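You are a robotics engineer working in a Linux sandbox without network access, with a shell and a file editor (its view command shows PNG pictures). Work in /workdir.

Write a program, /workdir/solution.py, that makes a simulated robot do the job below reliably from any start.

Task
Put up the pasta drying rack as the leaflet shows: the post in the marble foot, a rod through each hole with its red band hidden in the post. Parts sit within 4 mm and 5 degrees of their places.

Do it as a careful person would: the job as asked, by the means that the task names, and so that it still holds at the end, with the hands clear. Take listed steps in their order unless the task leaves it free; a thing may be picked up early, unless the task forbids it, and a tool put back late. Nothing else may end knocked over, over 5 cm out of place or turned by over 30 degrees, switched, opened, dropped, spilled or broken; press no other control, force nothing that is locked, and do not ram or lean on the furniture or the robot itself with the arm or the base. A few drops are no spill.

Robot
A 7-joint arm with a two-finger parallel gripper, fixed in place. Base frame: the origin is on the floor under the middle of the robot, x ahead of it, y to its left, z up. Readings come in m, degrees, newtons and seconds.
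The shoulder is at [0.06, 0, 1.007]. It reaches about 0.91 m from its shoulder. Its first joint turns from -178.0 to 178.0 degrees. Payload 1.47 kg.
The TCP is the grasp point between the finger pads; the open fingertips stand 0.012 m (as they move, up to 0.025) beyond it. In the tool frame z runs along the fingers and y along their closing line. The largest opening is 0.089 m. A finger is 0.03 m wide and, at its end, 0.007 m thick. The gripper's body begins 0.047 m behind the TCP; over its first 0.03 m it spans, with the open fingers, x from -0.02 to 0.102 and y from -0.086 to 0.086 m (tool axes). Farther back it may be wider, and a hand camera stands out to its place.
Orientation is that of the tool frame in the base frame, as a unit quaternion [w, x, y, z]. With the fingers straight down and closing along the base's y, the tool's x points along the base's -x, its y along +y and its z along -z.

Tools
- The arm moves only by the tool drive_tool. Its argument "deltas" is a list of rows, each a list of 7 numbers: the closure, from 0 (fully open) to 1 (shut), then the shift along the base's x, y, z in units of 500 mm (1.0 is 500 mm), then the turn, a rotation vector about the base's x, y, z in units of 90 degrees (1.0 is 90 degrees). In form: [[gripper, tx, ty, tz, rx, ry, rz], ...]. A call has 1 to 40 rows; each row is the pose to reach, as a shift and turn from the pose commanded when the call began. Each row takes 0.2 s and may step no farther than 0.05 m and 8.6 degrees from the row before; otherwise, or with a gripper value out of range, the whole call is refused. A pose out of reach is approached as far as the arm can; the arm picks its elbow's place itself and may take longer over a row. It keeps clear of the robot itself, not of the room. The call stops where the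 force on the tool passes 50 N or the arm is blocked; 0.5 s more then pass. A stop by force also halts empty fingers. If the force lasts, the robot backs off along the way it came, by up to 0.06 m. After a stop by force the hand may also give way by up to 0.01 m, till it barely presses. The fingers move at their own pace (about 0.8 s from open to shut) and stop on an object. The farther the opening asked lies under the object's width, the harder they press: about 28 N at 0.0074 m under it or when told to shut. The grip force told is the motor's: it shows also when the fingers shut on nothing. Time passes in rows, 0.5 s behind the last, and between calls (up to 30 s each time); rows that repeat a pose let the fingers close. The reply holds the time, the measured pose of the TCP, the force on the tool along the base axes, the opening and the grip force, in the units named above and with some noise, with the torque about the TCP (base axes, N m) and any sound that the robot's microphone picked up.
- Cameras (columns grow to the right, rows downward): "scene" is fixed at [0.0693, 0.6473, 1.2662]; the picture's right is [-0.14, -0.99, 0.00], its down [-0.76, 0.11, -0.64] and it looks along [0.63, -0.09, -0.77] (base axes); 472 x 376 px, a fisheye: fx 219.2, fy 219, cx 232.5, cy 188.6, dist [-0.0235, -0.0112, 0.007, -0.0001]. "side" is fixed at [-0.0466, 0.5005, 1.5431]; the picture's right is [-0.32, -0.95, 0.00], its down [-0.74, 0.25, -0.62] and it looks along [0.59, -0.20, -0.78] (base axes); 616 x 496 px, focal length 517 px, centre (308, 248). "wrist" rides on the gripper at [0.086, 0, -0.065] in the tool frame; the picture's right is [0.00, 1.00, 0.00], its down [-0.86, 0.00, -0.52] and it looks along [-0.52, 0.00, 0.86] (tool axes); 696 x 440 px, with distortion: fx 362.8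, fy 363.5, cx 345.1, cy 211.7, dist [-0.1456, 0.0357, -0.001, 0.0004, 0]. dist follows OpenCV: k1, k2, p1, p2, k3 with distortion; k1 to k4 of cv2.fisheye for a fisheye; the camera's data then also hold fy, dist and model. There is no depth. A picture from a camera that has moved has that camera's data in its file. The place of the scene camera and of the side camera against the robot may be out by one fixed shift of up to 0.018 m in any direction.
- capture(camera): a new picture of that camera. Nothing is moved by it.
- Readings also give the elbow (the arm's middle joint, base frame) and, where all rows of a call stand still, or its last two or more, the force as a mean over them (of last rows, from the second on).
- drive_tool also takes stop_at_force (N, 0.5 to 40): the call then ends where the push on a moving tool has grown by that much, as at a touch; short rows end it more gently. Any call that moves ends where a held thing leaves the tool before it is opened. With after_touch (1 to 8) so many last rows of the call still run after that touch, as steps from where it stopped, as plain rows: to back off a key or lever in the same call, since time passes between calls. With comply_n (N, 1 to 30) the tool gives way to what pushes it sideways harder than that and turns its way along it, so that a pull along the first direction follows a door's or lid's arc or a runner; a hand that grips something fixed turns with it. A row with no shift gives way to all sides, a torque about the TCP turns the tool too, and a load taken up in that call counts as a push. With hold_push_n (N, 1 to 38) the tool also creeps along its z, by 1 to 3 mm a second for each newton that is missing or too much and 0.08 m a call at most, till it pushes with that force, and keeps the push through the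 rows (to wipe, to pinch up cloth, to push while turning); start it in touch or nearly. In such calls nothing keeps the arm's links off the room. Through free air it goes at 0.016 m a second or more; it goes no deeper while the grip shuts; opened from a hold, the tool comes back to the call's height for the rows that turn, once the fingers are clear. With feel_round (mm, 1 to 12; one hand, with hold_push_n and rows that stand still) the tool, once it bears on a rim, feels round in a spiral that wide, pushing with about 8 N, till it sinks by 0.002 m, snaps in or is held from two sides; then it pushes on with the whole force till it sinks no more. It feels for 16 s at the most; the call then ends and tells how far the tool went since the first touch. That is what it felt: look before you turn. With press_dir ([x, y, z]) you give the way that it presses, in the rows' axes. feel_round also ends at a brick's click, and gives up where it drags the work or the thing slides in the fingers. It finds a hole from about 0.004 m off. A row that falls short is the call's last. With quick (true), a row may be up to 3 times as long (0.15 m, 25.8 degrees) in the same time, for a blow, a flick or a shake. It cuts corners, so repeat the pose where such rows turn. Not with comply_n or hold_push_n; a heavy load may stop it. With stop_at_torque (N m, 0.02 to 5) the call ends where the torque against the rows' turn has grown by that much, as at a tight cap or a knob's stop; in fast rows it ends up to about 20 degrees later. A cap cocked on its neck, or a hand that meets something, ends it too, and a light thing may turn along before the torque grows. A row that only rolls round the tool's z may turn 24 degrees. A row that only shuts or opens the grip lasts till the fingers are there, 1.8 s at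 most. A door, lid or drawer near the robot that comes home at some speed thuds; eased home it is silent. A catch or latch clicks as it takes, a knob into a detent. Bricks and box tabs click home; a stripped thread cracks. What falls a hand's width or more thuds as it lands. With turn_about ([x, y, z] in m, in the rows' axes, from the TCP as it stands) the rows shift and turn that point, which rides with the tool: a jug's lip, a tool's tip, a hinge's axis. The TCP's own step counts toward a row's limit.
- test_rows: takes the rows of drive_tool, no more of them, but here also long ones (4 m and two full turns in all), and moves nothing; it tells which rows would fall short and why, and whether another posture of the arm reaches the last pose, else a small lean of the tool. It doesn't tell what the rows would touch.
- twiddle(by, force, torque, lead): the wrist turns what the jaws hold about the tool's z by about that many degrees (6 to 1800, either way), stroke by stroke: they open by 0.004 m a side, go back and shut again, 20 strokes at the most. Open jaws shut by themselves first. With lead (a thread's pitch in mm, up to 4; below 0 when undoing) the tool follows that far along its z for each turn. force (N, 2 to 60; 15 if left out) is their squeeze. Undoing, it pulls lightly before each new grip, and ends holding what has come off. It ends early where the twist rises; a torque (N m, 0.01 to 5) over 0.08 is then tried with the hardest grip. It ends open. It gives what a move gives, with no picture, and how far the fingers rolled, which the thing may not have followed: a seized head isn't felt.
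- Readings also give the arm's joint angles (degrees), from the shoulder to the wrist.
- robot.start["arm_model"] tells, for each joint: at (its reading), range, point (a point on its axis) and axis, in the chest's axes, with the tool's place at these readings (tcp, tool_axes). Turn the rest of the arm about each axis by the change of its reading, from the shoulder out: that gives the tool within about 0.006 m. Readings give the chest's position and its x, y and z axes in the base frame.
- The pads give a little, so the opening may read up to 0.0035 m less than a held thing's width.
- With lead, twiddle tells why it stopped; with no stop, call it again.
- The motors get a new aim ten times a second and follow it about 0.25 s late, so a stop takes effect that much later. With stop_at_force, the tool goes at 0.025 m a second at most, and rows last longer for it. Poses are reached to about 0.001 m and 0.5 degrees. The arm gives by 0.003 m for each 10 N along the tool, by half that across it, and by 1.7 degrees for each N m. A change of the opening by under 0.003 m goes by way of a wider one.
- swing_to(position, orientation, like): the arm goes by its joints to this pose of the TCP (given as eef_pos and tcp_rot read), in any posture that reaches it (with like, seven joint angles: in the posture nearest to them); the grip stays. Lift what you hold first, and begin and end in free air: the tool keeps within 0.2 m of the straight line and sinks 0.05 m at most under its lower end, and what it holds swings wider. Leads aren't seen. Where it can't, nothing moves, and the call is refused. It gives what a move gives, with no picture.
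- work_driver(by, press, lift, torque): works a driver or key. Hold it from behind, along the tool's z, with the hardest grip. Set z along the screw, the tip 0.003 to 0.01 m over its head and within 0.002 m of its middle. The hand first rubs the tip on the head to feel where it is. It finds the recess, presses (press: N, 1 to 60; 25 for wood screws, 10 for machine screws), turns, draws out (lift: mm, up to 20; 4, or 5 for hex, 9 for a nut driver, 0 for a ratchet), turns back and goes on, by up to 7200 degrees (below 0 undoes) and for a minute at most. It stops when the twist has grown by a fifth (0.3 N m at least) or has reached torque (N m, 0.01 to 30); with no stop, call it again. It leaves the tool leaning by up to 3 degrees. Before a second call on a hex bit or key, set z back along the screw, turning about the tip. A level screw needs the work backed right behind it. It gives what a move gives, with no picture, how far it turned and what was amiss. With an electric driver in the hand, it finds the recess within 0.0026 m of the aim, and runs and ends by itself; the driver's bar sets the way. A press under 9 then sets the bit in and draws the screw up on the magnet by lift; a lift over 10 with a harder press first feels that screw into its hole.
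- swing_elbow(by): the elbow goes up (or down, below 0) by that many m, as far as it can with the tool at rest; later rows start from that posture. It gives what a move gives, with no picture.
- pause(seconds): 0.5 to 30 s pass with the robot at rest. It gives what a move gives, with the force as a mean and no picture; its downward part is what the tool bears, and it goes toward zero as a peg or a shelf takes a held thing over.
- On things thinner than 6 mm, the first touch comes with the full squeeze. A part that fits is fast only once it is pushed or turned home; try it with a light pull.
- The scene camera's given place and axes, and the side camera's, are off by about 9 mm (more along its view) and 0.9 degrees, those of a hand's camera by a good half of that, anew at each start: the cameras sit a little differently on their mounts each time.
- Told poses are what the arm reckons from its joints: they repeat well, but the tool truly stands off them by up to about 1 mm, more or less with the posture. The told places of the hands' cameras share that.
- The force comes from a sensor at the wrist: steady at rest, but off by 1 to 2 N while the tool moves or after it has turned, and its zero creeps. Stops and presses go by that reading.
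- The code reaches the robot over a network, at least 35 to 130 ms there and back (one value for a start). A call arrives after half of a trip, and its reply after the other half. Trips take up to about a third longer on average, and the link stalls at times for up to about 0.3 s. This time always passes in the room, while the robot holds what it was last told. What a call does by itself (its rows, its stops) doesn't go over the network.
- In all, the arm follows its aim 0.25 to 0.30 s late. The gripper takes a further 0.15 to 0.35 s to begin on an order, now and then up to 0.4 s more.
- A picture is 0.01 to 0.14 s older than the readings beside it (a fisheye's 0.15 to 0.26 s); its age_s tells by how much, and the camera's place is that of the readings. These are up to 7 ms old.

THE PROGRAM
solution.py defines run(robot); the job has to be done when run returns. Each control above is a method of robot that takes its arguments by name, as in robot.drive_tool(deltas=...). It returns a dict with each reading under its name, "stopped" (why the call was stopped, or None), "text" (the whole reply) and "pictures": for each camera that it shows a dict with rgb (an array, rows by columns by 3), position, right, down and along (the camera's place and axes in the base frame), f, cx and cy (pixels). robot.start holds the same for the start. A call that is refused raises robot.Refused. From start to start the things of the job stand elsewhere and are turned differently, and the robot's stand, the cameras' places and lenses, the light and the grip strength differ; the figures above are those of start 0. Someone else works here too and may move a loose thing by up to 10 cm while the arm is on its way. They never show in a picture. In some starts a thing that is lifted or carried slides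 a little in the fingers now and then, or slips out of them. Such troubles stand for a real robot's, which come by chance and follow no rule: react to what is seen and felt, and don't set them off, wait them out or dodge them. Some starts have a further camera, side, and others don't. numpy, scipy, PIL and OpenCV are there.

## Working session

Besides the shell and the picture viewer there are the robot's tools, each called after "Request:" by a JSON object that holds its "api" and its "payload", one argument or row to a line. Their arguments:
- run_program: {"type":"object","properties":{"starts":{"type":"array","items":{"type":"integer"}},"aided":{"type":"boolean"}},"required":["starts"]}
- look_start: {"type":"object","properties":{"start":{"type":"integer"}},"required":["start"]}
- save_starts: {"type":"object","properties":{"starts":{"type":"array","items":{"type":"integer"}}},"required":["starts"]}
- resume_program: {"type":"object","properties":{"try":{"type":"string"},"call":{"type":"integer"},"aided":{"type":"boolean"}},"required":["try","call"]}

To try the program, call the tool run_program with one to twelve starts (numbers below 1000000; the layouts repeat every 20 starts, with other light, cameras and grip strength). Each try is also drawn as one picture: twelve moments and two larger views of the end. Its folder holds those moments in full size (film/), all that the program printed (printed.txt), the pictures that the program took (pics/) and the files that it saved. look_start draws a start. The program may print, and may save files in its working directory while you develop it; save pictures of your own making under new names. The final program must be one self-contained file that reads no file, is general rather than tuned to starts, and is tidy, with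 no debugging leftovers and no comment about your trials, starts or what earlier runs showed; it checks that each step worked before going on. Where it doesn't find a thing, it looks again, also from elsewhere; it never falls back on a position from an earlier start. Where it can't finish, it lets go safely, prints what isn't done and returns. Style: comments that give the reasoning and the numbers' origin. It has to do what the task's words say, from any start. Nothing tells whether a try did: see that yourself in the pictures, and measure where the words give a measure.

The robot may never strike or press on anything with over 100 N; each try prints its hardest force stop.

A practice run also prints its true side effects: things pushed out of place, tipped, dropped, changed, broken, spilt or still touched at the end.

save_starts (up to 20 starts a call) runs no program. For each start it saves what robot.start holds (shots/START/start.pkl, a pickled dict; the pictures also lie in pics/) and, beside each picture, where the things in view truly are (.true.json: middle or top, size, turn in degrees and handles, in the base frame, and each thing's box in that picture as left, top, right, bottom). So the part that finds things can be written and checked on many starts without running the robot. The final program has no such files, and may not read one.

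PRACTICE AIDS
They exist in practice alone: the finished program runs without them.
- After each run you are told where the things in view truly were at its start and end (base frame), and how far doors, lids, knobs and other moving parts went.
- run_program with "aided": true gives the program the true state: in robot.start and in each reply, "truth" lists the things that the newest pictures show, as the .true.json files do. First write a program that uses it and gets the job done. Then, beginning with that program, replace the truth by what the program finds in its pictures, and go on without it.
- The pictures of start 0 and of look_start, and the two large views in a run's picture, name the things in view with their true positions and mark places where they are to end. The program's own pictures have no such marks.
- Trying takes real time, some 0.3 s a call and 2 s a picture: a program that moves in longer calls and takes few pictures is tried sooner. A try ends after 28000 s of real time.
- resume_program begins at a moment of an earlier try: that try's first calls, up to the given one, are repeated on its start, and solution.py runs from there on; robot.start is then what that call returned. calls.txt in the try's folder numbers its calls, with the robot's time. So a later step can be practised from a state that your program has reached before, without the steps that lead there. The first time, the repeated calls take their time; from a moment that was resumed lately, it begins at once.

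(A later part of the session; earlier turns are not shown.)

```bash
cd /workdir; sed -n 1040,1480p solution.py
```

```text
class Bench:
    """What is known of the things on the table, and the looking that finds it out."""

    def __init__(self, robot):
        self.room = Room()
        self.arm = Arm(robot, self.room)
        self.foot = self.post = self.seat = None
        self.loose = []         # rods that lie about
        self.placed = {}        # rods in the post, by hole
        self.rests = Room()     # the bars that the rods first lay on
        self.calibrated = False

    @property
    def standing(self):
        return self.post is not None and self.post.shape is SHAFT

    @property
    def rack(self):
        return [self.post, *self.placed.values()] if self.standing else []

    def update_room(self):
        parts = [self.foot, self.post, *self.loose, *self.placed.values()]
        self.room.parts = [part for part in parts if part and part is not self.arm.load]

    def hole(self, k, side=0):
        """The pose of a rod that is home in hole k; side (0 or 180) turns it round."""
        return self.post.pose * lying(HOLE_Z[k] * Z, HOLE_TURN[k] + side)

    def offset(self, k):
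        """How far the rod in hole k is from home, along the hole."""
        return self.hole(k).inv()(self.placed[k].pose.p)[2]

    def look_at(self, target, distance, tilt, headings=(-25, 25)):
        """A view that has the target over the fingers, or beside their load. headings
        count from the target's bearing; straight along it the last joint is at its end.
        They come in pairs, the best first. More tilt brings the hand nearer to the robot,
        where the reach calls for it."""
        arm = self.arm
        sight = turn(Y * -24) @ turn(X * (25 if arm.load else 0)) @ Z
        options = {}
        for (rank, heading), more in product(enumerate(headings), (0, 15, 30)):
            R = hand_axes(arm.bearing(target) + heading, tilt + more)
            vantage = Pose(target - R @ (distance * sight + arm.mount.pose.p), R)
            if self.room.along([vantage], arm.balls())[0] > 0.025:
                options[heading, more] = (more / 30 + rank // 2 / 2, [vantage])
        if not arm.travel(options):
            raise OutOfReach("no clear way to a place to look from")
        return arm.look()

    def scan(self, spots):
        """Views from high above of those spots that the arm can look at."""
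        for spot in spots:
            with suppress(OutOfReach):
                yield self.look_at(spot, 0.55, -8)

    def peer(self, target, azimuths):
        """Slanting views of the target, heading for those azimuths that the arm can."""
        for azimuth in azimuths:
            with suppress(OutOfReach):
                headings = np.add([-10, 10, -35, 35], azimuth - self.arm.bearing(target))
                yield self.look_at(target, 0.4, 5, headings)

    def locate_foot(self):
        """Look for the foot where it was, then all round the robot's front."""
        under = self.arm.chain.shoulder * [1, 1, 0] + FOOT_TOP * Z
        spots = [under + reach * level(bearing)
                 for reach in (0.45, 0.6) for bearing in (15, -30, 60, -75, 105)]
        for view in self.scan([self.foot.pose.p, *spots] if self.foot else spots):
            foot = find_foot(view)
            if foot and (foot.shape is FOOT or self.standing):
                if self.calibrated:
                    level_foot(foot)
                    fit([view], [foot], 6, self.rack)
                return foot
        raise Setback("the marble foot is not to be seen")

    def locate_leaflet(self, views):
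        outward = self.arm.bearing(self.foot.pose.p)
        self.room.leaflet = find_leaflet(views, self.foot, outward) or self.room.leaflet

    def move_rack(self, pose):
        """Believe the post to stand at this pose, and its rods to have gone with it."""
        for rod in self.placed.values():
            rod.pose = pose.nudged(self.post.pose.offset(rod.pose))
        self.post.pose = pose

    def follow_rack(self):
        """The rack has gone where its foot is; its holes and rods tell how it is turned."""
        centre = self.foot.pose.p
        self.move_rack(Pose(centre, self.seat.R))
        views = self.circle_rack()
        clear = [view.clear() for view in views]

        def mark(angle):
            about = Pose(centre, turn(Z * angle)) * Pose(-centre)
            rack = [Part(part.shape, about * part.pose) for part in self.rack]
            return sum(nearness(views, clear, part, rack) for part in rack)

        self.seat = self.post.pose * Pose(R=turn(Z * max(range(-60, 61, 2), key=mark)))
        self.measure_rack(views, HOLES)

    def view_rack(self, azimuth, turns):
        """A slanting view of the rack, heading for this azimuth plus one of the turns."""
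        middle = self.post.pose(0.15 * Z)
        return self.look_at(middle, 0.32, 20, np.add(turns, azimuth - self.arm.bearing(middle)))

    def circle_rack(self):
        """Two views across each other, so that no rod is seen end on in both."""
        first = self.view_rack(self.arm.bearing(self.post.pose.p), (-45, 45, -25, 25))
        return [first, self.view_rack(azimuth_of(first.camera.R[:, 2]), (-90, 90, -60, 60))]

    def measure_post(self, views):
        """Fit the standing post. One view tells little of its distance, so every fit starts
        from its seat: the pose at which two views last saw it."""
        self.move_rack(self.seat)
        post = Part(SHAFT, self.seat, (1, 1, 0.7, 0.2, 0.2, 0.7))
        fit(views, [post], 10, [rod for rod in (self.arm.load, *self.placed.values()) if rod])
        if post.share < 0.6:
            raise Setback("the post doesn't stand where it should")
        self.move_rack(post.pose)
        if len(views) > 1:
            self.seat = post.pose

    def measure_rack(self, views, holes):
        """Fit the standing post, and see if and where a rod sits in each of these holes."""
        self.measure_post(views)
        for k in holes:
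            home = self.hole(k)
            rod = self.placed.pop(k, None) or Part(ROD, home)
            guesses = [home * Pose(R=turn(Y * -DROOP * np.clip(e / 0.03, -1, 1))) * Pose(e * Z)
                       for e in np.arange(-0.14, 0.141, 0.005)]
            refit(views, rod, guesses, (1, 0.5, 5, 1, 0.5, 0.01), self.rack)
            if rod.seen > 30 and rod.share > 0.65:
                # Its axis has to pass through the hole's middle.
                rod.pose = rod.pose * Pose(rod.pose.inv()(home.p) * [1, 1, 0])
                self.placed[k] = rod
        self.update_room()

    def confirm_rod(self, rod, view):
        """One view tells little of how high a fallen rod lies, so it gets a look from each
        of its sides. Says whether these agree."""
        views = [view, *self.peer(rod.pose.p, azimuth_of(rod.pose.R[:, 2]) + np.array([-90, 90]))]
        refit(views, rod, lookalikes(view, rod), (10, 10, 10, 5, 5, 0.01), self.rack)
        return len(views) > 1 and rod.share > 0.6

    def search(self):
        """Views of the table round the foot, from near it outward. They overlap by more than
        a rod's length. Last come slanting ones, for what the rack hides from above."""
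        centre, outward = self.foot.pose.p, self.arm.bearing(self.foot.pose.p)
        spots = [(0, 0), (-0.08, -0.28), (-0.08, 0.28), (-0.2, 0), (0.05, -0.4), (0.05, 0.4),
                 (-0.25, -0.4), (-0.25, 0.4)]
        yield from self.scan(centre + turn(Z * outward) @ [*spot, 0] for spot in spots)
        yield from self.peer(centre, outward + np.array([60, 140, -140, -60]))

    def find_loose(self):
        """Look round the foot till all that isn't yet built in is found; gives the views."""
        post, rods, views = self.post if self.standing else None, [], []
        for view in self.search():
            views.append(view)
            post = post or find_post(view)
            known = [*rods, *self.placed.values()]
            for rod in find_rods(view, self.rack):
                rod = twin(rod, self.loose, 0.01) or rod
                if not twin(rod, known, REST_PITCH / 2):
                    sure = rod in self.loose or not self.standing or self.confirm_rod(rod, view)
                    if sure and not twin(rod, known + rods, 0.01):
                        rods.append(rod)
            if post and len(rods) + len(self.placed) >= len(HOLES):
                break
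        self.post, self.loose, self.room.floor = post, rods, TABLE_Z
        self.locate_leaflet(views)
        self.update_room()
        return views

    def calibrate(self, views):
        """The camera sits some 5 mm off its told place and the joints 0.2 degrees off
        their readings, but the holes leave under a millimetre. Both errors follow from
        asking that the foot and the rods lie at one place, seen from all sides."""
        level_foot(self.foot)
        for rod in self.loose:
            rod.expect(lying([*rod.pose.p[:2], REST_Z], azimuth_of(rod.pose.R[:, 2])),
                       (0.3, 20, 20, 5, 0.05, 0.01))
        parts = [self.foot, *self.loose]
        for count in range(1, len(views) + 1):
            fit(views[:count], parts, 10, calibrate=True)
        way_round = np.sign(self.arm.joints[6])     # so that the last joint unwinds
        for heading, tilt, distance in ((30, 15, 0.3), (90, 28, 0.28), (170, -22, 0.32),
                                        (-95, 28, 0.28), (-40, -20, 0.22)):
            with suppress(OutOfReach):
                views.append(self.look_at(self.foot.pose.p, distance, tilt, [way_round * heading]))
                fit(views, parts, 14, calibrate=True)
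        if self.foot.share < 0.88:
            raise Setback("the views of the foot don't agree")
        self.calibrated = True
        self.rests = Room([Part(BAR, rod.pose * Pose([-0.01, 0, along], turn(X * 90)))
                           for rod, along in product(self.loose, REST_BARS)])

    def find_rack(self):
        """Find the foot, and what is already built on it."""
        if self.standing:
            with suppress(Setback):     # most likely it is where it was
                self.measure_rack(self.circle_rack(), HOLES)
                return
        self.foot = self.locate_foot()
        if self.standing and self.foot.shape is FOOT:       # the socket is empty after all
            self.post, self.placed = None, {}
        self.update_room()
        if self.standing:
            self.follow_rack()

    def take_stock(self):
        """Find everything afresh. With a part in the hand, only the rack matters."""
        self.find_rack()
        if not self.arm.load:
            views = self.find_loose()
            if not self.calibrated:
                self.calibrate(list(views))
                self.locate_leaflet(views)


def twin(rod, rods, within):
    """That one of the rods which lies at this rod's place, if any."""
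    return next((other for other in rods
                 if np.linalg.norm(rod.pose.p - other.pose.p) < within), None)


def level_foot(foot):
    """Expect the foot flat on the table."""
    foot.expect(Pose([*foot.pose.p[:2], FOOT_TOP], foot.pose.R), (20, 20, 0.3, 0.01, 0.01, 5))


# ---------------------------------------------------------------- the job
HOVER = 0.06 * Z                # from a grasp up to where the arm may swing
BACK = Pose(-0.07 * Z)          # the same, along the fingers
POST_GAP, ROD_GAP = 0.050, 0.024    # openings that leave 6 to 7 mm on each side
SLIM_GAP = 0.017                # and one that leaves 2.5 mm, for a rod in a tight place
AT_MOUTH = ROD_HALF + POST_R    # what a rod has still to go when its tip is at the hole
BEFORE = AT_MOUTH + 0.012
SIDES = (0, 180)                # the post fits either way round, and so does a rod
# Where along it and at what tilt a rod may be taken, with a cost. The first grip brings it
# home in one stroke with its tip in view. The others are for a cramped arm, a rod under
# the rack, or one flat on the table. All miss the rest's bars.
ROD_GRIPS = {(-0.05, 20): 0, (0.03, 20): 0, (-0.11, 20): 1.2, (-0.105, 32): 2.5,
             (-0.05, 8): 1, (0.03, 8): 0.5, (-0.11, 8): 2.5}
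HIDDEN = POST_R - BAND_HALF     # a rod may be this far from home before its band shows
LEAN = 3.0                      # degrees that the post gives in its socket to a light push


def grasp(part, along, tilt, roll=0, end=1):
    """Tool pose that holds a lying part at this point of its axis. The camera is toward
    the part's -z (with end -1, its +z); the fingers lean away from it by tilt, and aside
    by roll. Their tips go 0.006 m past the axis, but stay 0.0015 m over the table. There is
    no grasp unless 0.005 m of their width gets 0.0015 m past it, and the hand is off the
    table."""
    point, ahead = part.pose(end * along * Z), end * part.pose.R[:, 2]
    point[2] = max(point[2], TABLE_Z + part.shape.radius)
    R = turn(roll * ahead) @ hand_axes(azimuth_of(ahead), tilt + np.degrees(np.arcsin(ahead[2])))
    corner = np.abs(R[2, :2]) @ [0.015, part.shape.radius + 0.013]
    past = min(0.006, (point[2] - corner - TABLE_Z - 0.0015) / max(-R[2, 2], 0.01))
    hold = Pose(point + (past - tip_depth(2 * part.shape.radius)) * R[:, 2], R)
    body = [ball for ball in hand_balls(2 * part.shape.radius) if ball[2] < 0]
    clear = all(hold(ball[:3])[2] - ball[3] > TABLE_Z + 0.003 for ball in body)
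    return hold if clear and past + 0.01 * abs(np.tan(np.radians(tilt))) > 0.0015 else None


def rod_in_tool(rod, hold):
    """The pose that a rod has in this grasp, with z toward its tip and x to the hand."""
    held = hold.inv() * rod.pose
    ahead = held.R[:, 2] * -np.sign(held.R[0, 2])
    return Pose(held.p, np.column_stack([np.cross(ahead, Y), -Y, ahead]))


def zigzag(first, last, count):
    """Rows (to go, dip, up) from first to last that go 0.001 m up and down by turns.
    Each comes twice, to give the arm time to follow."""
    rows = np.column_stack([np.linspace(first, last, count), 0.001 * (-1) ** np.arange(count)])
    return np.repeat(rows, 2, axis=0)


class Job(Bench):
    def __init__(self, robot):
        super().__init__(robot)
        self.way_out = []       # poses by which the hand gets back to free air
        self.origin = None      # where the part in the fingers lay
        self.taken = None       # and its pose in the tool when it was taken
        self.failed = []        # places of the pads at which a grasp has failed
        self.vacated = []       # places on the table that parts have been taken from

    # ------------------------------------------------------------ holding
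    def take(self, part, gap=0):
        """Shut the fingers on the part. The pads give by up to 0.0035 m."""
        arm = self.arm
        arm.grip(gap)
        if not -0.004 < arm.gap - 2 * part.shape.radius < 0.002:
            raise Setback("the fingers missed the part")
        self.taken = arm.pose.inv() * part.pose
        arm.load, arm.held, arm.askew = part, self.taken, False
        self.update_room()

    def as_planned(self, hold):
        """Whether the hand is turned about as this grasp needs; the arm's way to any other
        hasn't been checked."""
        return hold and np.linalg.norm(turn_between(hold.R, self.arm.aim.R)) < 8

    def reach_for(self, part, outside, hold):
        """A fingertip may land on a rest's spine, up to 4 mm short; the pads reach even so."""
        arm = self.arm
        self.way_out, self.origin = [outside], part.pose
        self.failed.append(hold(PADS))      # till it has worked
        arm.slide(outside.shifted(0.4 * (hold.p - outside.p)), hold, limit=6, step=0.005)
        if np.linalg.norm(arm.pose.p - hold.p) > 0.0045:
            raise Setback("the fingers didn't get down to the part")
        self.take(part)
        self.failed.pop()

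    def flaws(self, rod, way, gap):
        """What speaks against coming this way to a grasp: 1 if 0.004 m of its depth is
        lacking, and 6 for meeting a rest, which may have been moved. One that has failed
        is out of the question."""
        pads = way[-1](PADS)
        if any(np.linalg.norm(pads - place) < 0.015 for place in self.failed):
            return np.inf
        lacking = np.hypot(*rod.pose.inv()(pads)[:2])
        return (lacking / 0.004) ** 2 + 6 * (self.rests.for_hand(way, gap) < 0)

    def pick_up(self, part, hold):
        """Take a part from above, lift it and see how it sits in the fingers."""
        arm = self.arm
        self.reach_for(part, hold.shifted(HOVER), hold)
        x, y, _ = part.pose((part.shape.low + part.shape.high) / 2 * Z)
        self.vacated.append(lying([x, y, TABLE_Z], azimuth_of(part.pose.R[:, 2])))
        arm.move(hold.shifted(HOVER), step=0.008)
        self.way_out = []
        self.check_load(arm.look())

    def release(self):
        """Let go, and take the hand back along its fingers."""
        arm = self.arm
        gap = ROD_GAP if arm.load.shape is ROD else POST_GAP + 0.02
        arm.load, self.way_out = None, [arm.aim * BACK]
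        arm.grip(gap)
        self.update_room()
        self.withdraw()

    def withdraw(self):
        """Back to free air. A load that is caught would drag the rack, so it is let go."""
        way, self.way_out = self.way_out, []
        if way and not self.arm.slide(*way, limit=7, step=0.005) and self.arm.load:
            self.release()

    def ways_down(self):
        """Ways to lay the held rod where a part has been taken from. It may have sunk by 0 to
        90 degrees. So the hand turns it up by half of that, and comes down backward: its
        longer end then trails on the table, and the rod levels itself."""
        arm = self.arm
        along, up = arm.held.inv()(PADS)[2], np.sign(longer_end(arm.held)[0])
        tilt = np.clip(np.degrees(np.arcsin(arm.held.R[2, 2])), -30, 30)
        balls, ways = np.vstack([arm.balls(), sagging_balls(arm.held, True)]), {}
        for place, shift, side in product(self.vacated, (-0.03, 0.03), SIDES):
            rod = Part(ROD, place * Pose(shift * Z, turn(X * side)))
            hold, ahead = grasp(rod, along, tilt), -np.sign(along) * rod.pose.R[:, 2]
            raised = hold * about_pads(up * 45)
            way = [raised.shifted(0.21 * Z + 0.12 * ahead), raised.shifted(0.1 * Z + 0.03 * ahead),
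                   hold.shifted(0.03 * Z), hold]
            room = self.room.along(way, balls).min()
            if room > 0.005:
                cost = 0.005 / room + 2 * np.linalg.norm(hold.p - arm.aim.p)
                ways[place, shift, side] = (cost, way)
        return ways

    def put_back(self):
        """Lay the load down on a free place. It goes straight down if it is still over its
        own, or if there is no other way."""
        arm = self.arm
        hold = self.origin * arm.held.inv()
        way, limit = [arm.aim.shifted((hold.p[2] - arm.aim.p[2]) * Z)], 5
        if np.linalg.norm(way[0].p - hold.p) > 0.01:
            ways = (self.ways_down() if arm.load.shape is ROD
                    else {"back": (0, [hold.shifted(1.5 * HOVER), hold])})
            choice = arm.travel(ways)
            if choice:
                way, limit = ways[choice][1], 12    # it takes some 6 N to level a rod
        arm.slide(*way, limit=limit, step=0.005)
        self.release()

    def see_load(self, view, others=()):
        """Fit the load, which may have swung round the pads, sunk or slid lengthwise. Gives
        the share of its outline that agrees."""
        arm, part = self.arm, self.arm.load
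        slips = product(range(-21, 22, 3), np.linspace(-0.003, 0.009, 5),
                        np.linspace(-0.008, 0.008, 5))
        guesses = [arm.pose * Pose(sunk * Z) * about_pads(angle) * arm.held * Pose(slid * Z)
                   for angle, sunk, slid in slips]
        # Seen along its axis a rod has no flanks, and would fit anything.
        guesses = [pose for pose in guesses if np.hypot(*pose.inv()(view.camera.p)[:2]) > 0.02]
        refit([view], part, guesses, (2, 1, 3, 1, 3, 0.4), others)
        return part.share

    def check_load(self, view):
        """A small slip is allowed for. Past two thirds of the 21 degrees that are searched, the
        fit can't be trusted."""
        arm = self.arm
        recognised = self.see_load(view) > 0.6
        held = arm.pose.inv() * arm.load.pose
        arm.askew = not recognised or abs(turn_between(self.taken.R, held.R)[1]) > 14
        if arm.askew:
            raise Setback("the part sits askew in the fingers")
        arm.held = held

    # ------------------------------------------------------------ the post
    def tenon_pose(self, held, side, lean, inset, depth):
        """Tool pose with the post leaning, so that one corner of its tenon is lowest. That
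        corner is inset from the socket's own in both directions, and depth under the rim."""
        toward = np.array([np.sign(held.R[2, 0]), 1, 0])
        corner = toward * [*TENON, 0]
        R = turn(np.cross(Z, toward) * lean)
        post = Pose(corner - inset * toward - depth * Z - R @ (corner - TENON_LEN * Z), R)
        return self.foot.pose * Pose(R=turn(Z * side)) * post * held.inv()

    def post_ways(self, held):
        """Ways into the socket: over it, at its rim, home, and the hand's way back."""
        stages = (7, 0.004, -0.04), (7, 0.004, 0), (0, 0, TENON_LEN)
        ways = {side: [self.tenon_pose(held, side, *stage) for stage in stages] for side in SIDES}
        return {side: (0, [*way, way[-1] * BACK]) for side, way in ways.items()}

    def lift_post(self):
        """Take the post near its centre of mass, 0.12 m over the shoulder. The more the
        fingers lean toward the tenon, the less the hand has to turn up to stand it."""
        arm = self.arm
        if not self.post:
            raise Setback("the post is not to be seen")
        middle = self.post.pose(0.09 * Z)
        heading = azimuth_of(self.post.pose.R[:, 2]) - arm.bearing(middle)
        view = self.look_at(middle, 0.32, 0, heading + np.array([-10, 10, -90, 90]))
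        self.post = post = find_post(view)
        if not post:
            raise Setback("the post is no longer where it lay")
        self.update_room()
        options = {}
        for along, tilt in product((0.115, 0.09, 0.15), (-35, -25, -15, -5, 5)):
```

```bash
cd /workdir; sed -n 1480,1860p solution.py
```

```text
        for along, tilt in product((0.115, 0.09, 0.15), (-35, -25, -15, -5, 5)):
            hold = grasp(post, along, tilt)
            way = hold and [hold.shifted(HOVER), hold]
            if way and self.room.without(post).for_hand(way, POST_GAP) > 0:
                held = hold.inv() * post.pose
                cost = arm.least_cost(self.post_ways(held), laden_balls(POST, held))
                if cost < np.inf:
                    options[along, tilt] = (cost + 30 * abs(along - 0.115), way)
        arm.grip(POST_GAP)
        choice = arm.travel(options)
        if not choice:
            raise Setback("the post lies where the hand can't take it")
        fit([arm.look()], [post.expect(post.pose, (0.7, 2, 2, 1, 0.5, 0.3))], 12)
        hold = grasp(post, *choice)
        if post.share < 0.8 or not self.as_planned(hold):
            raise Setback("the post is no longer where it lay")
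        self.pick_up(post, hold)

    def sink_tenon(self, side):
        """Neither tenon nor socket is bevelled. So the tenon goes in corner first, which
        forgives 4 mm, is pushed into the socket's corner, and only then stood upright.
        Says whether it went home."""
        arm, tool = self.arm, partial(self.tenon_pose, self.arm.held, side)

        def depth(lean, inset):
            return (tool(lean, inset, 0).p - arm.pose.p)[2]

        self.way_out = [tool(3, 0.002, -0.01), tool(7, 0.004, -0.04)]
        arm.slide(tool(7, 0.004, -0.025), limit=4, step=0.004)
        if arm.slide(tool(7, 0.004, 0.015), limit=3, step=0.0015):
            raise Setback("the foot isn't under the post")
        touch = depth(7, 0.004)
        if touch < -0.012:
            raise Setback("the post met something before the foot")
        arm.slide(tool(7, -0.002, touch), limit=10, step=0.001)
        arm.slide(tool(7, -0.002, touch + 0.003), limit=6, step=0.001)
        arm.slide(tool(3, -0.0015, touch + 0.003), tool(0, -0.001, touch + 0.003), limit=10)
        arm.slide(tool(0, 0, depth(0, 0)), limit=10)
        arm.slide(tool(0, 0, touch + TENON_LEN + 0.005), limit=8, step=0.0015)
        # At the first touch the corner was in by up to 4 mm already.
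        return -0.007 < depth(0, 0) - touch - TENON_LEN < 0.003

    def plant_post(self):
        """The grip may roll the post by some degrees, unseen, and the socket forgives
        about two. So from the third try on it is turned a little."""
        arm = self.arm
        side = arm.travel(self.post_ways(arm.held))
        if side is None:
            raise Setback("no clear way to the socket")
        for twist in (0, 0, -2.5, 2.5, -5, 5):
            self.check_load(arm.look())
            if self.sink_tenon(side + twist):
                break
            arm.move(*self.way_out, limit=10, step=0.003)
        else:
            raise Setback("the tenon didn't go into the socket")
        self.seat = self.foot.pose * Pose(R=turn(Z * side))
        self.post = Part(SHAFT, self.seat)
        self.release()
        self.measure_rack(self.circle_rack(), [])
        if abs(self.post.pose.p[2] - FOOT_TOP) > 0.003:
            raise Setback("the post isn't down on the foot")

    # ------------------------------------------------------------ the rods
    def rod_pose(self, held, k, side, to_go, dip=0, up=0, right=0):
        """Tool pose with the rod on the line of hole k, to_go short of home. With a dip
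        (degrees) it slopes down to the far mouth; with one under 0, to the near mouth."""
        mouth = np.sign(dip) * POST_R
        return (self.hole(k, side) * Pose([up, right, mouth], turn(Y * -dip))
                * Pose(-(mouth + to_go) * Z) * held.inv())

    def to_go(self, k, side):
        return -self.hole(k, side).inv()(self.arm.load.pose.p)[2]

    def stroke_end(self, held, k, side):
        """What the rod has still to go when the hand has come within 6 mm of the post."""
        return next(to_go for to_go in np.arange(0, 1, 0.005) if Room([self.post]).for_hand(
            [self.rod_pose(held, k, side, to_go)], ROD_GAP) > 0.006)

    def rod_ways(self, held, k, side, wide=1):
        """Ways into hole k: a pose to look from, the tip before the hole, the stroke's end.
        The first is up and aside by as much as brings the post out from behind the
        fingers; best to the right, where no lower rod is."""
        sight = wide * np.linalg.norm(held(AT_MOUTH * Z) - self.arm.mount.pose.p)
        tool = partial(self.rod_pose, held, k, side)
        stroke = [tool(BEFORE), tool(self.stroke_end(held, k, side))]
        return {right: (cost, [tool(BEFORE, 0, 0.22 * sight, right * sight), *stroke])
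                for cost, right in ((0, 0.4), (0.4, -0.4))}

    def grip_cost(self, k, side, grip):
        """How ill a grip suits hole k: the strain, and 1 more if it takes a second stroke."""
        rod = Part(ROD, lying(REST_Z * Z, 0))
        held = rod_in_tool(rod, grasp(rod, *grip))
        strain = self.arm.least_cost(self.rod_ways(held, k, side), laden_balls(ROD, held))
        return ROD_GRIPS[grip] + strain + (self.stroke_end(held, k, side) > 0)

    def carry_cost(self, k, side, rod):
        """How far round the post the rod has to go, in units of 100 degrees. A long way
        leads over the rack, where a rod that falls is hard to get back."""
        _, aside, beyond = self.hole(k, side).inv()(rod.pose.p)
        return abs(azimuth_of([-beyond, aside])) / 100

    def ways_up(self, rod):
        """Ways to take a rod by a grip for a hole, if it can be lifted straight up."""
        rack, others, ways = Room(self.rack), self.room.without(rod), {}
        lift = [rod.pose.shifted(0.005 * Z), rod.pose.shifted(HOVER)], load_balls(ROD, Pose())
        if rack.along(*lift).min() < 0.012 or Room(others.parts).along(*lift).min() < -0.002:
            return ways
        for grip, roll, end in product(ROD_GRIPS, (0, -15, 15), (1, -1)):
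            hold = grasp(rod, *grip, roll, end)
            way = hold and [hold.shifted(HOVER), hold]
            if way and rack.for_hand(way, ROD_GAP) > 0.012 and others.for_hand(way, ROD_GAP) > 0:
                ways[(*grip, roll, end)] = (abs(roll) / 40 + self.flaws(rod, way, ROD_GAP), way)
        return ways

    def lift_rod(self, k):
        """A fallen rod goes first, as it may lie on others. Then, of those handy for this
        hole, the one nearest to the foot, before the rack grows over it."""
        arm = self.arm
        grip_costs = {entry: self.grip_cost(k, *entry) for entry in product(SIDES, ROD_GRIPS)}

        def cost(rod, *grips):
            return min(grip_costs[side, grip] + self.carry_cost(k, side, rod)
                       for side, grip in product(SIDES, grips))

        arm.grip(ROD_GAP)
        for rod in sorted(self.loose, key=lambda rod: (
                abs(rod.pose.p[2] - REST_Z) + ROD_HALF * abs(rod.pose.R[2, 2]) < 0.008,
                cost(rod, *ROD_GRIPS) + 2 * rod.distance(self.foot.pose.p))):
            choice = arm.travel({grip: (cost(rod, grip[:2]) + flaws, way)
                                 for grip, (flaws, way) in self.ways_up(rod).items()})
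            if choice:
                self.pick_up(rod, self.aim_at(rod, choice))
                return
            self.rescue(rod)
        raise Setback("no rod lies where the hand can take it")

    def aim_at(self, rod, grip):
        """A last look from close by; gives the tool's pose for that grip."""
        guesses = [rod.pose * Pose([up, aside, 0])
                   for up, aside in product((-0.008, 0, 0.008), (-0.005, 0, 0.005))]
        refit([self.arm.look()], rod, guesses, (0.7, 4, 4, 2, 0.5, 0.01), self.rack)
        hold = grasp(rod, *grip)
        self.loose.remove(rod)
        if rod.share < 0.7 or not self.as_planned(hold):
            raise Setback("the rod is no longer where it lay")
        rod.pose = hold * rod_in_tool(rod, hold)
        return hold

    def ways_free(self, rod):
        """Ways to take a rod by any grip, and to draw it to where it has the most room. It
        may rub along what it lies on."""
        room = self.room.without(rod)
        shifts = [HOVER + far * level(azimuth)
                  for far in (0.03, 0.08, 0.15) for azimuth in range(0, 360, 30)]
        rooms = [room.along([rod.pose, rod.pose.shifted(shift)], load_balls(ROD, Pose()))
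                 for shift in shifts]
        exits = sorted(((0.02 / r[-1], tuple(shift)) for r, shift in zip(rooms, shifts)
                        if r.min() > min(r[0], 0) - 0.002 and r[-1] > 0.01))
        ways = {}
        for grip in product((-0.12, -0.1, -0.07, -0.045, -0.02, 0.02, 0.045, 0.07),
                            (-30, -10, 10, 30), (0, -20, 20, -40, 40), (1, -1)):
            hold = grasp(rod, *grip)
            if hold and room.for_hand([hold * BACK, hold], SLIM_GAP) > 0.001:
                flaws = self.flaws(rod, [hold * BACK, hold], SLIM_GAP)
                for cost, shift in exits[:8]:
                    way = [hold * BACK, hold, hold.shifted(shift)]
                    least = room.for_hand(way, SLIM_GAP)
                    if least > 0.001:
                        ways[grip, shift] = (cost + 0.005 / least + flaws, way)
                        break
        return ways

    def rescue(self, rod):
        """Lay a rod in the open that has fallen where no grip for a hole fits, if it can be
        got at."""
        arm = self.arm
        choice = arm.travel(self.ways_free(rod))
        if choice:
            hold = self.aim_at(rod, choice[0])
            arm.grip(SLIM_GAP)
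            self.reach_for(rod, hold * BACK, hold)
            self.way_out = [hold.shifted(choice[1])]
            self.withdraw()
            if arm.load:
                self.put_back()
            raise Setback("a rod had to be moved first")

    def push_rod(self, k, side, goal):
        """Slide the held rod along its hole, till it has that much to go; says whether it
        got there. 7 N at the top hole would tip the foot, so the push stops at 4 N.

        The least rubbing drags the loose post into a lean, and a level rod then wedges in
        the slanting hole. So the rod dips as the hole would. Wagging it through the hole's
        1.2 mm of play first lets the tip slip in, and at the end lets the post fall back."""
        arm, tool = self.arm, partial(self.rod_pose, self.arm.held, k, side)
        start, entry = self.to_go(k, side), []
        if start > AT_MOUTH > goal:
            start = AT_MOUTH - 0.012
            entry = zigzag((AT_MOUTH, 0), (start, 0), 7)
        dip = np.clip(np.degrees((start - goal) / HOLE_Z[k]), -LEAN, LEAN)
        give = HOLE_Z[k] * np.radians(dip)
        stroke = [*entry, (start, 0), (start - give, dip), (goal, dip)]
        arrived = arm.slide(*starmap(tool, stroke), limit=4, step=0.003)
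        if not arrived:
            goal = self.to_go(k, side) + give
        arm.slide(tool(goal, dip), *starmap(tool, zigzag((goal, dip), (goal, 0), 5)), tool(goal),
                  step=0.003)
        return arrived

    def sight_hole(self, k, wide):
        """Go to look at hole k, and give the side. Rod and post are measured in one picture,
        so most errors of the arm cancel."""
        arm = self.arm
        choice = arm.travel({
            (side, right): (cost + self.carry_cost(k, side, arm.load), way) for side in SIDES
            for right, (cost, way) in self.rod_ways(arm.held, k, side, wide).items()})
        if not choice:
            raise Setback("no clear way to the hole")
        view = arm.look()
        self.check_load(view)
        self.measure_post([view])
        return choice[0]

    def on_line(self, k, within, share):
        """Whether the held rod is seen to point at hole k, or to run through it."""
        arm = self.arm
        recognised = self.see_load(arm.look(), [self.post]) > share
        return recognised and np.hypot(*arm.load.pose.inv()(self.hole(k).p)[:2]) < within

    def thread_rod(self, k):
        """The rod may shift in the fingers at any time, so it is looked at before the push,
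        and again before it is let go. One that binds 0.025 m deep or more hangs there
        safely, and can be taken afresh. Else it is drawn back for another try."""
        arm, doubted = self.arm, False
        for wide in (1, 1.3, 1.15, 1):
            side = self.sight_hole(k, wide)
            tool = partial(self.rod_pose, arm.held, k, side)
            self.way_out = [arm.aim]
            arm.move(tool(BEFORE), step=0.012)
            self.way_out = []
            if self.on_line(k, 0.003, 0.6):
                arm.move(tool(AT_MOUTH + 0.006))
                self.push_rod(k, side, self.stroke_end(arm.held, k, side))
                threaded = self.to_go(k, side) < AT_MOUTH - 0.025
                # Only a short piece shows now, wood against wood. So less agreement has to
                # do, and the look may overrule the feel only once.
                if threaded and not doubted and not self.on_line(k, 0.006, 0.5):
                    threaded, doubted = False, True
                if threaded or not self.push_rod(k, side, BEFORE):
                    self.placed[k] = arm.load
                    self.release()
                    return
            arm.move(tool(BEFORE + 0.01, up=0.03))
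        raise Setback("the rod doesn't find its hole")

    def shift_rod(self, k):
        """Take the rod in hole k again and bring it home, or as near as the grip allows.
        A light grip, 3 mm under its width, lets it settle. Where higher rods are in the
        way, the hand comes flat at its end."""
        arm, rod = self.arm, self.placed[k]
        grips = [(along, 20) for along in (0.03, -0.01, -0.055, -0.08, -0.105)]
        options = {}
        for side, grip in product(SIDES, grips + [(-0.115, 50), (-0.115, 75)]):
            home = self.hole(k, side)
            hold = grasp(rod, *grip, end=np.sign(rod.pose.R[:, 2] @ home.R[:, 2]))
            held = rod_in_tool(rod, hold)
            end = self.stroke_end(held, k, side)
            way = [hold * BACK, hold, self.rod_pose(held, k, side, end)]
            room = self.room.without(rod).for_hand([*way, way[-1] * BACK], ROD_GAP)
            if room > 0.002 and (end == 0 or end + 0.02 < -home.inv()(rod.pose.p)[2]):
                options[side, grip, end] = (0.003 / room + (end > 0) + 10 * end, way)
        arm.grip(ROD_GAP)
        choice = arm.travel(options)
        if not choice:
            raise Setback("the hand can't get at a rod that isn't home")
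        (side, _, end), (outside, hold, _) = choice, options[choice][1]
        rod.pose, self.way_out = hold * rod_in_tool(rod, hold), [outside]
        arm.move(hold, limit=4, step=0.004)
        self.take(rod, 2 * ROD_R - 0.003)
        self.push_rod(k, side, end)
        self.release()

    def centre_rod(self, k, within):
        """Look at the rod from the side, and shift it till it is that near to home; gives the
        number of shifts. Square on, the errors of its two ends cancel. Later looks are from
        elsewhere, since a wooden floor behind an end can mislead."""
        looks = zip(np.linspace(within, HIDDEN, 5), (0, 0, 10, -10, 0))
        for shifts, (allowed, aside) in enumerate(looks):
            view = self.view_rack(azimuth_of(self.hole(k).R[:, 1]) + aside,
                                  (0, 180, -15, 165, 15, 195))
            self.measure_rack([view], [k])
            if k not in self.placed:
                raise Setback("the rod isn't in its hole")
            if abs(self.offset(k)) < allowed:
                return shifts
            self.shift_rod(k)
        raise Setback("a rod doesn't stay in the middle")

    # ------------------------------------------------------------ the whole
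    def recover(self, keep_load):
        """After a setback: open fingers that hold nothing, get back to free air, and lay
        the load down unless it sits well and is to be kept."""
        arm = self.arm
        with suppress(Setback):
            arm.rest()
        if not arm.load and arm.opening < SLIM_GAP:
            arm.grip(max(arm.gap + 0.012, ROD_GAP))
            self.way_out = self.way_out or [arm.aim.shifted(HOVER / 2)]
        self.withdraw()
        with suppress(Setback):
            if arm.load and not arm.askew:
                self.check_load(arm.look())
        if arm.load and (arm.askew or not keep_load):
            self.put_back()

    def work(self):
        """Do what is left to do, in the leaflet's order: the post, then the rods from the
        lowest up."""
        arm = self.arm
        self.take_stock()
        if not self.standing:
            if not arm.load:
                self.lift_post()
            self.plant_post()
        for k in HOLES:
            if k not in self.placed:
                if not arm.load:
                    self.lift_rod(k)
                self.thread_rod(k)
                self.centre_rod(k, HIDDEN / 2)      # the other half is for the look's error
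                arm.whim = 0
            elif abs(self.offset(k)) > HIDDEN and not arm.load:
                self.centre_rod(k, HIDDEN)
        self.inspect()

    def inspect(self):
        """Look the whole rack over and mend it. Shifting one rod may nudge another, so only
        a look after which nothing was touched counts."""
        for _ in range(3):
            self.measure_rack(self.circle_rack(), HOLES)
            astray = [k for k in self.placed if abs(self.offset(k)) > HIDDEN]
            if sum(self.centre_rod(k, HIDDEN) for k in astray) == 0 and not self.undone():
                return
        raise Setback("the last look found a fault")

    def undone(self):
        """What is amiss, as last seen."""
        faults = [] if self.standing else ["the post isn't in the foot"]
        for k in HOLES:
            if k not in self.placed:
                faults.append(f"hole {k + 1} has no rod")
            elif abs(self.offset(k)) > HIDDEN:
                faults.append(f"rod {k + 1} is {1000 * abs(self.offset(k)):.0f} mm off its middle")
        return faults


def run(robot):
    """Work on after each setback, till eight in a row have brought nothing. The more there
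    are in a row, the more chance sways the choice of grips and ways, so that tries differ."""
    job = Job(robot)
    fewest, in_a_row = np.inf, 0
    while in_a_row < 8:
        try:
            job.recover(keep_load=in_a_row < 2)     # after that, it is taken another way
            job.work()
            print("The rack is up.")
            return
        except (Setback, robot.Refused) as setback:
            print(f"Setback: {setback}.")
        left = len(job.undone())
        fewest, in_a_row = min(fewest, left), 1 if left < fewest else in_a_row + 1
        job.arm.whim = min(in_a_row - 1, 3)
    with suppress(Setback, robot.Refused):
        job.recover(keep_load=False)
    print("Not done: " + "; ".join(job.undone() or ["the last check"]) + ".")
```

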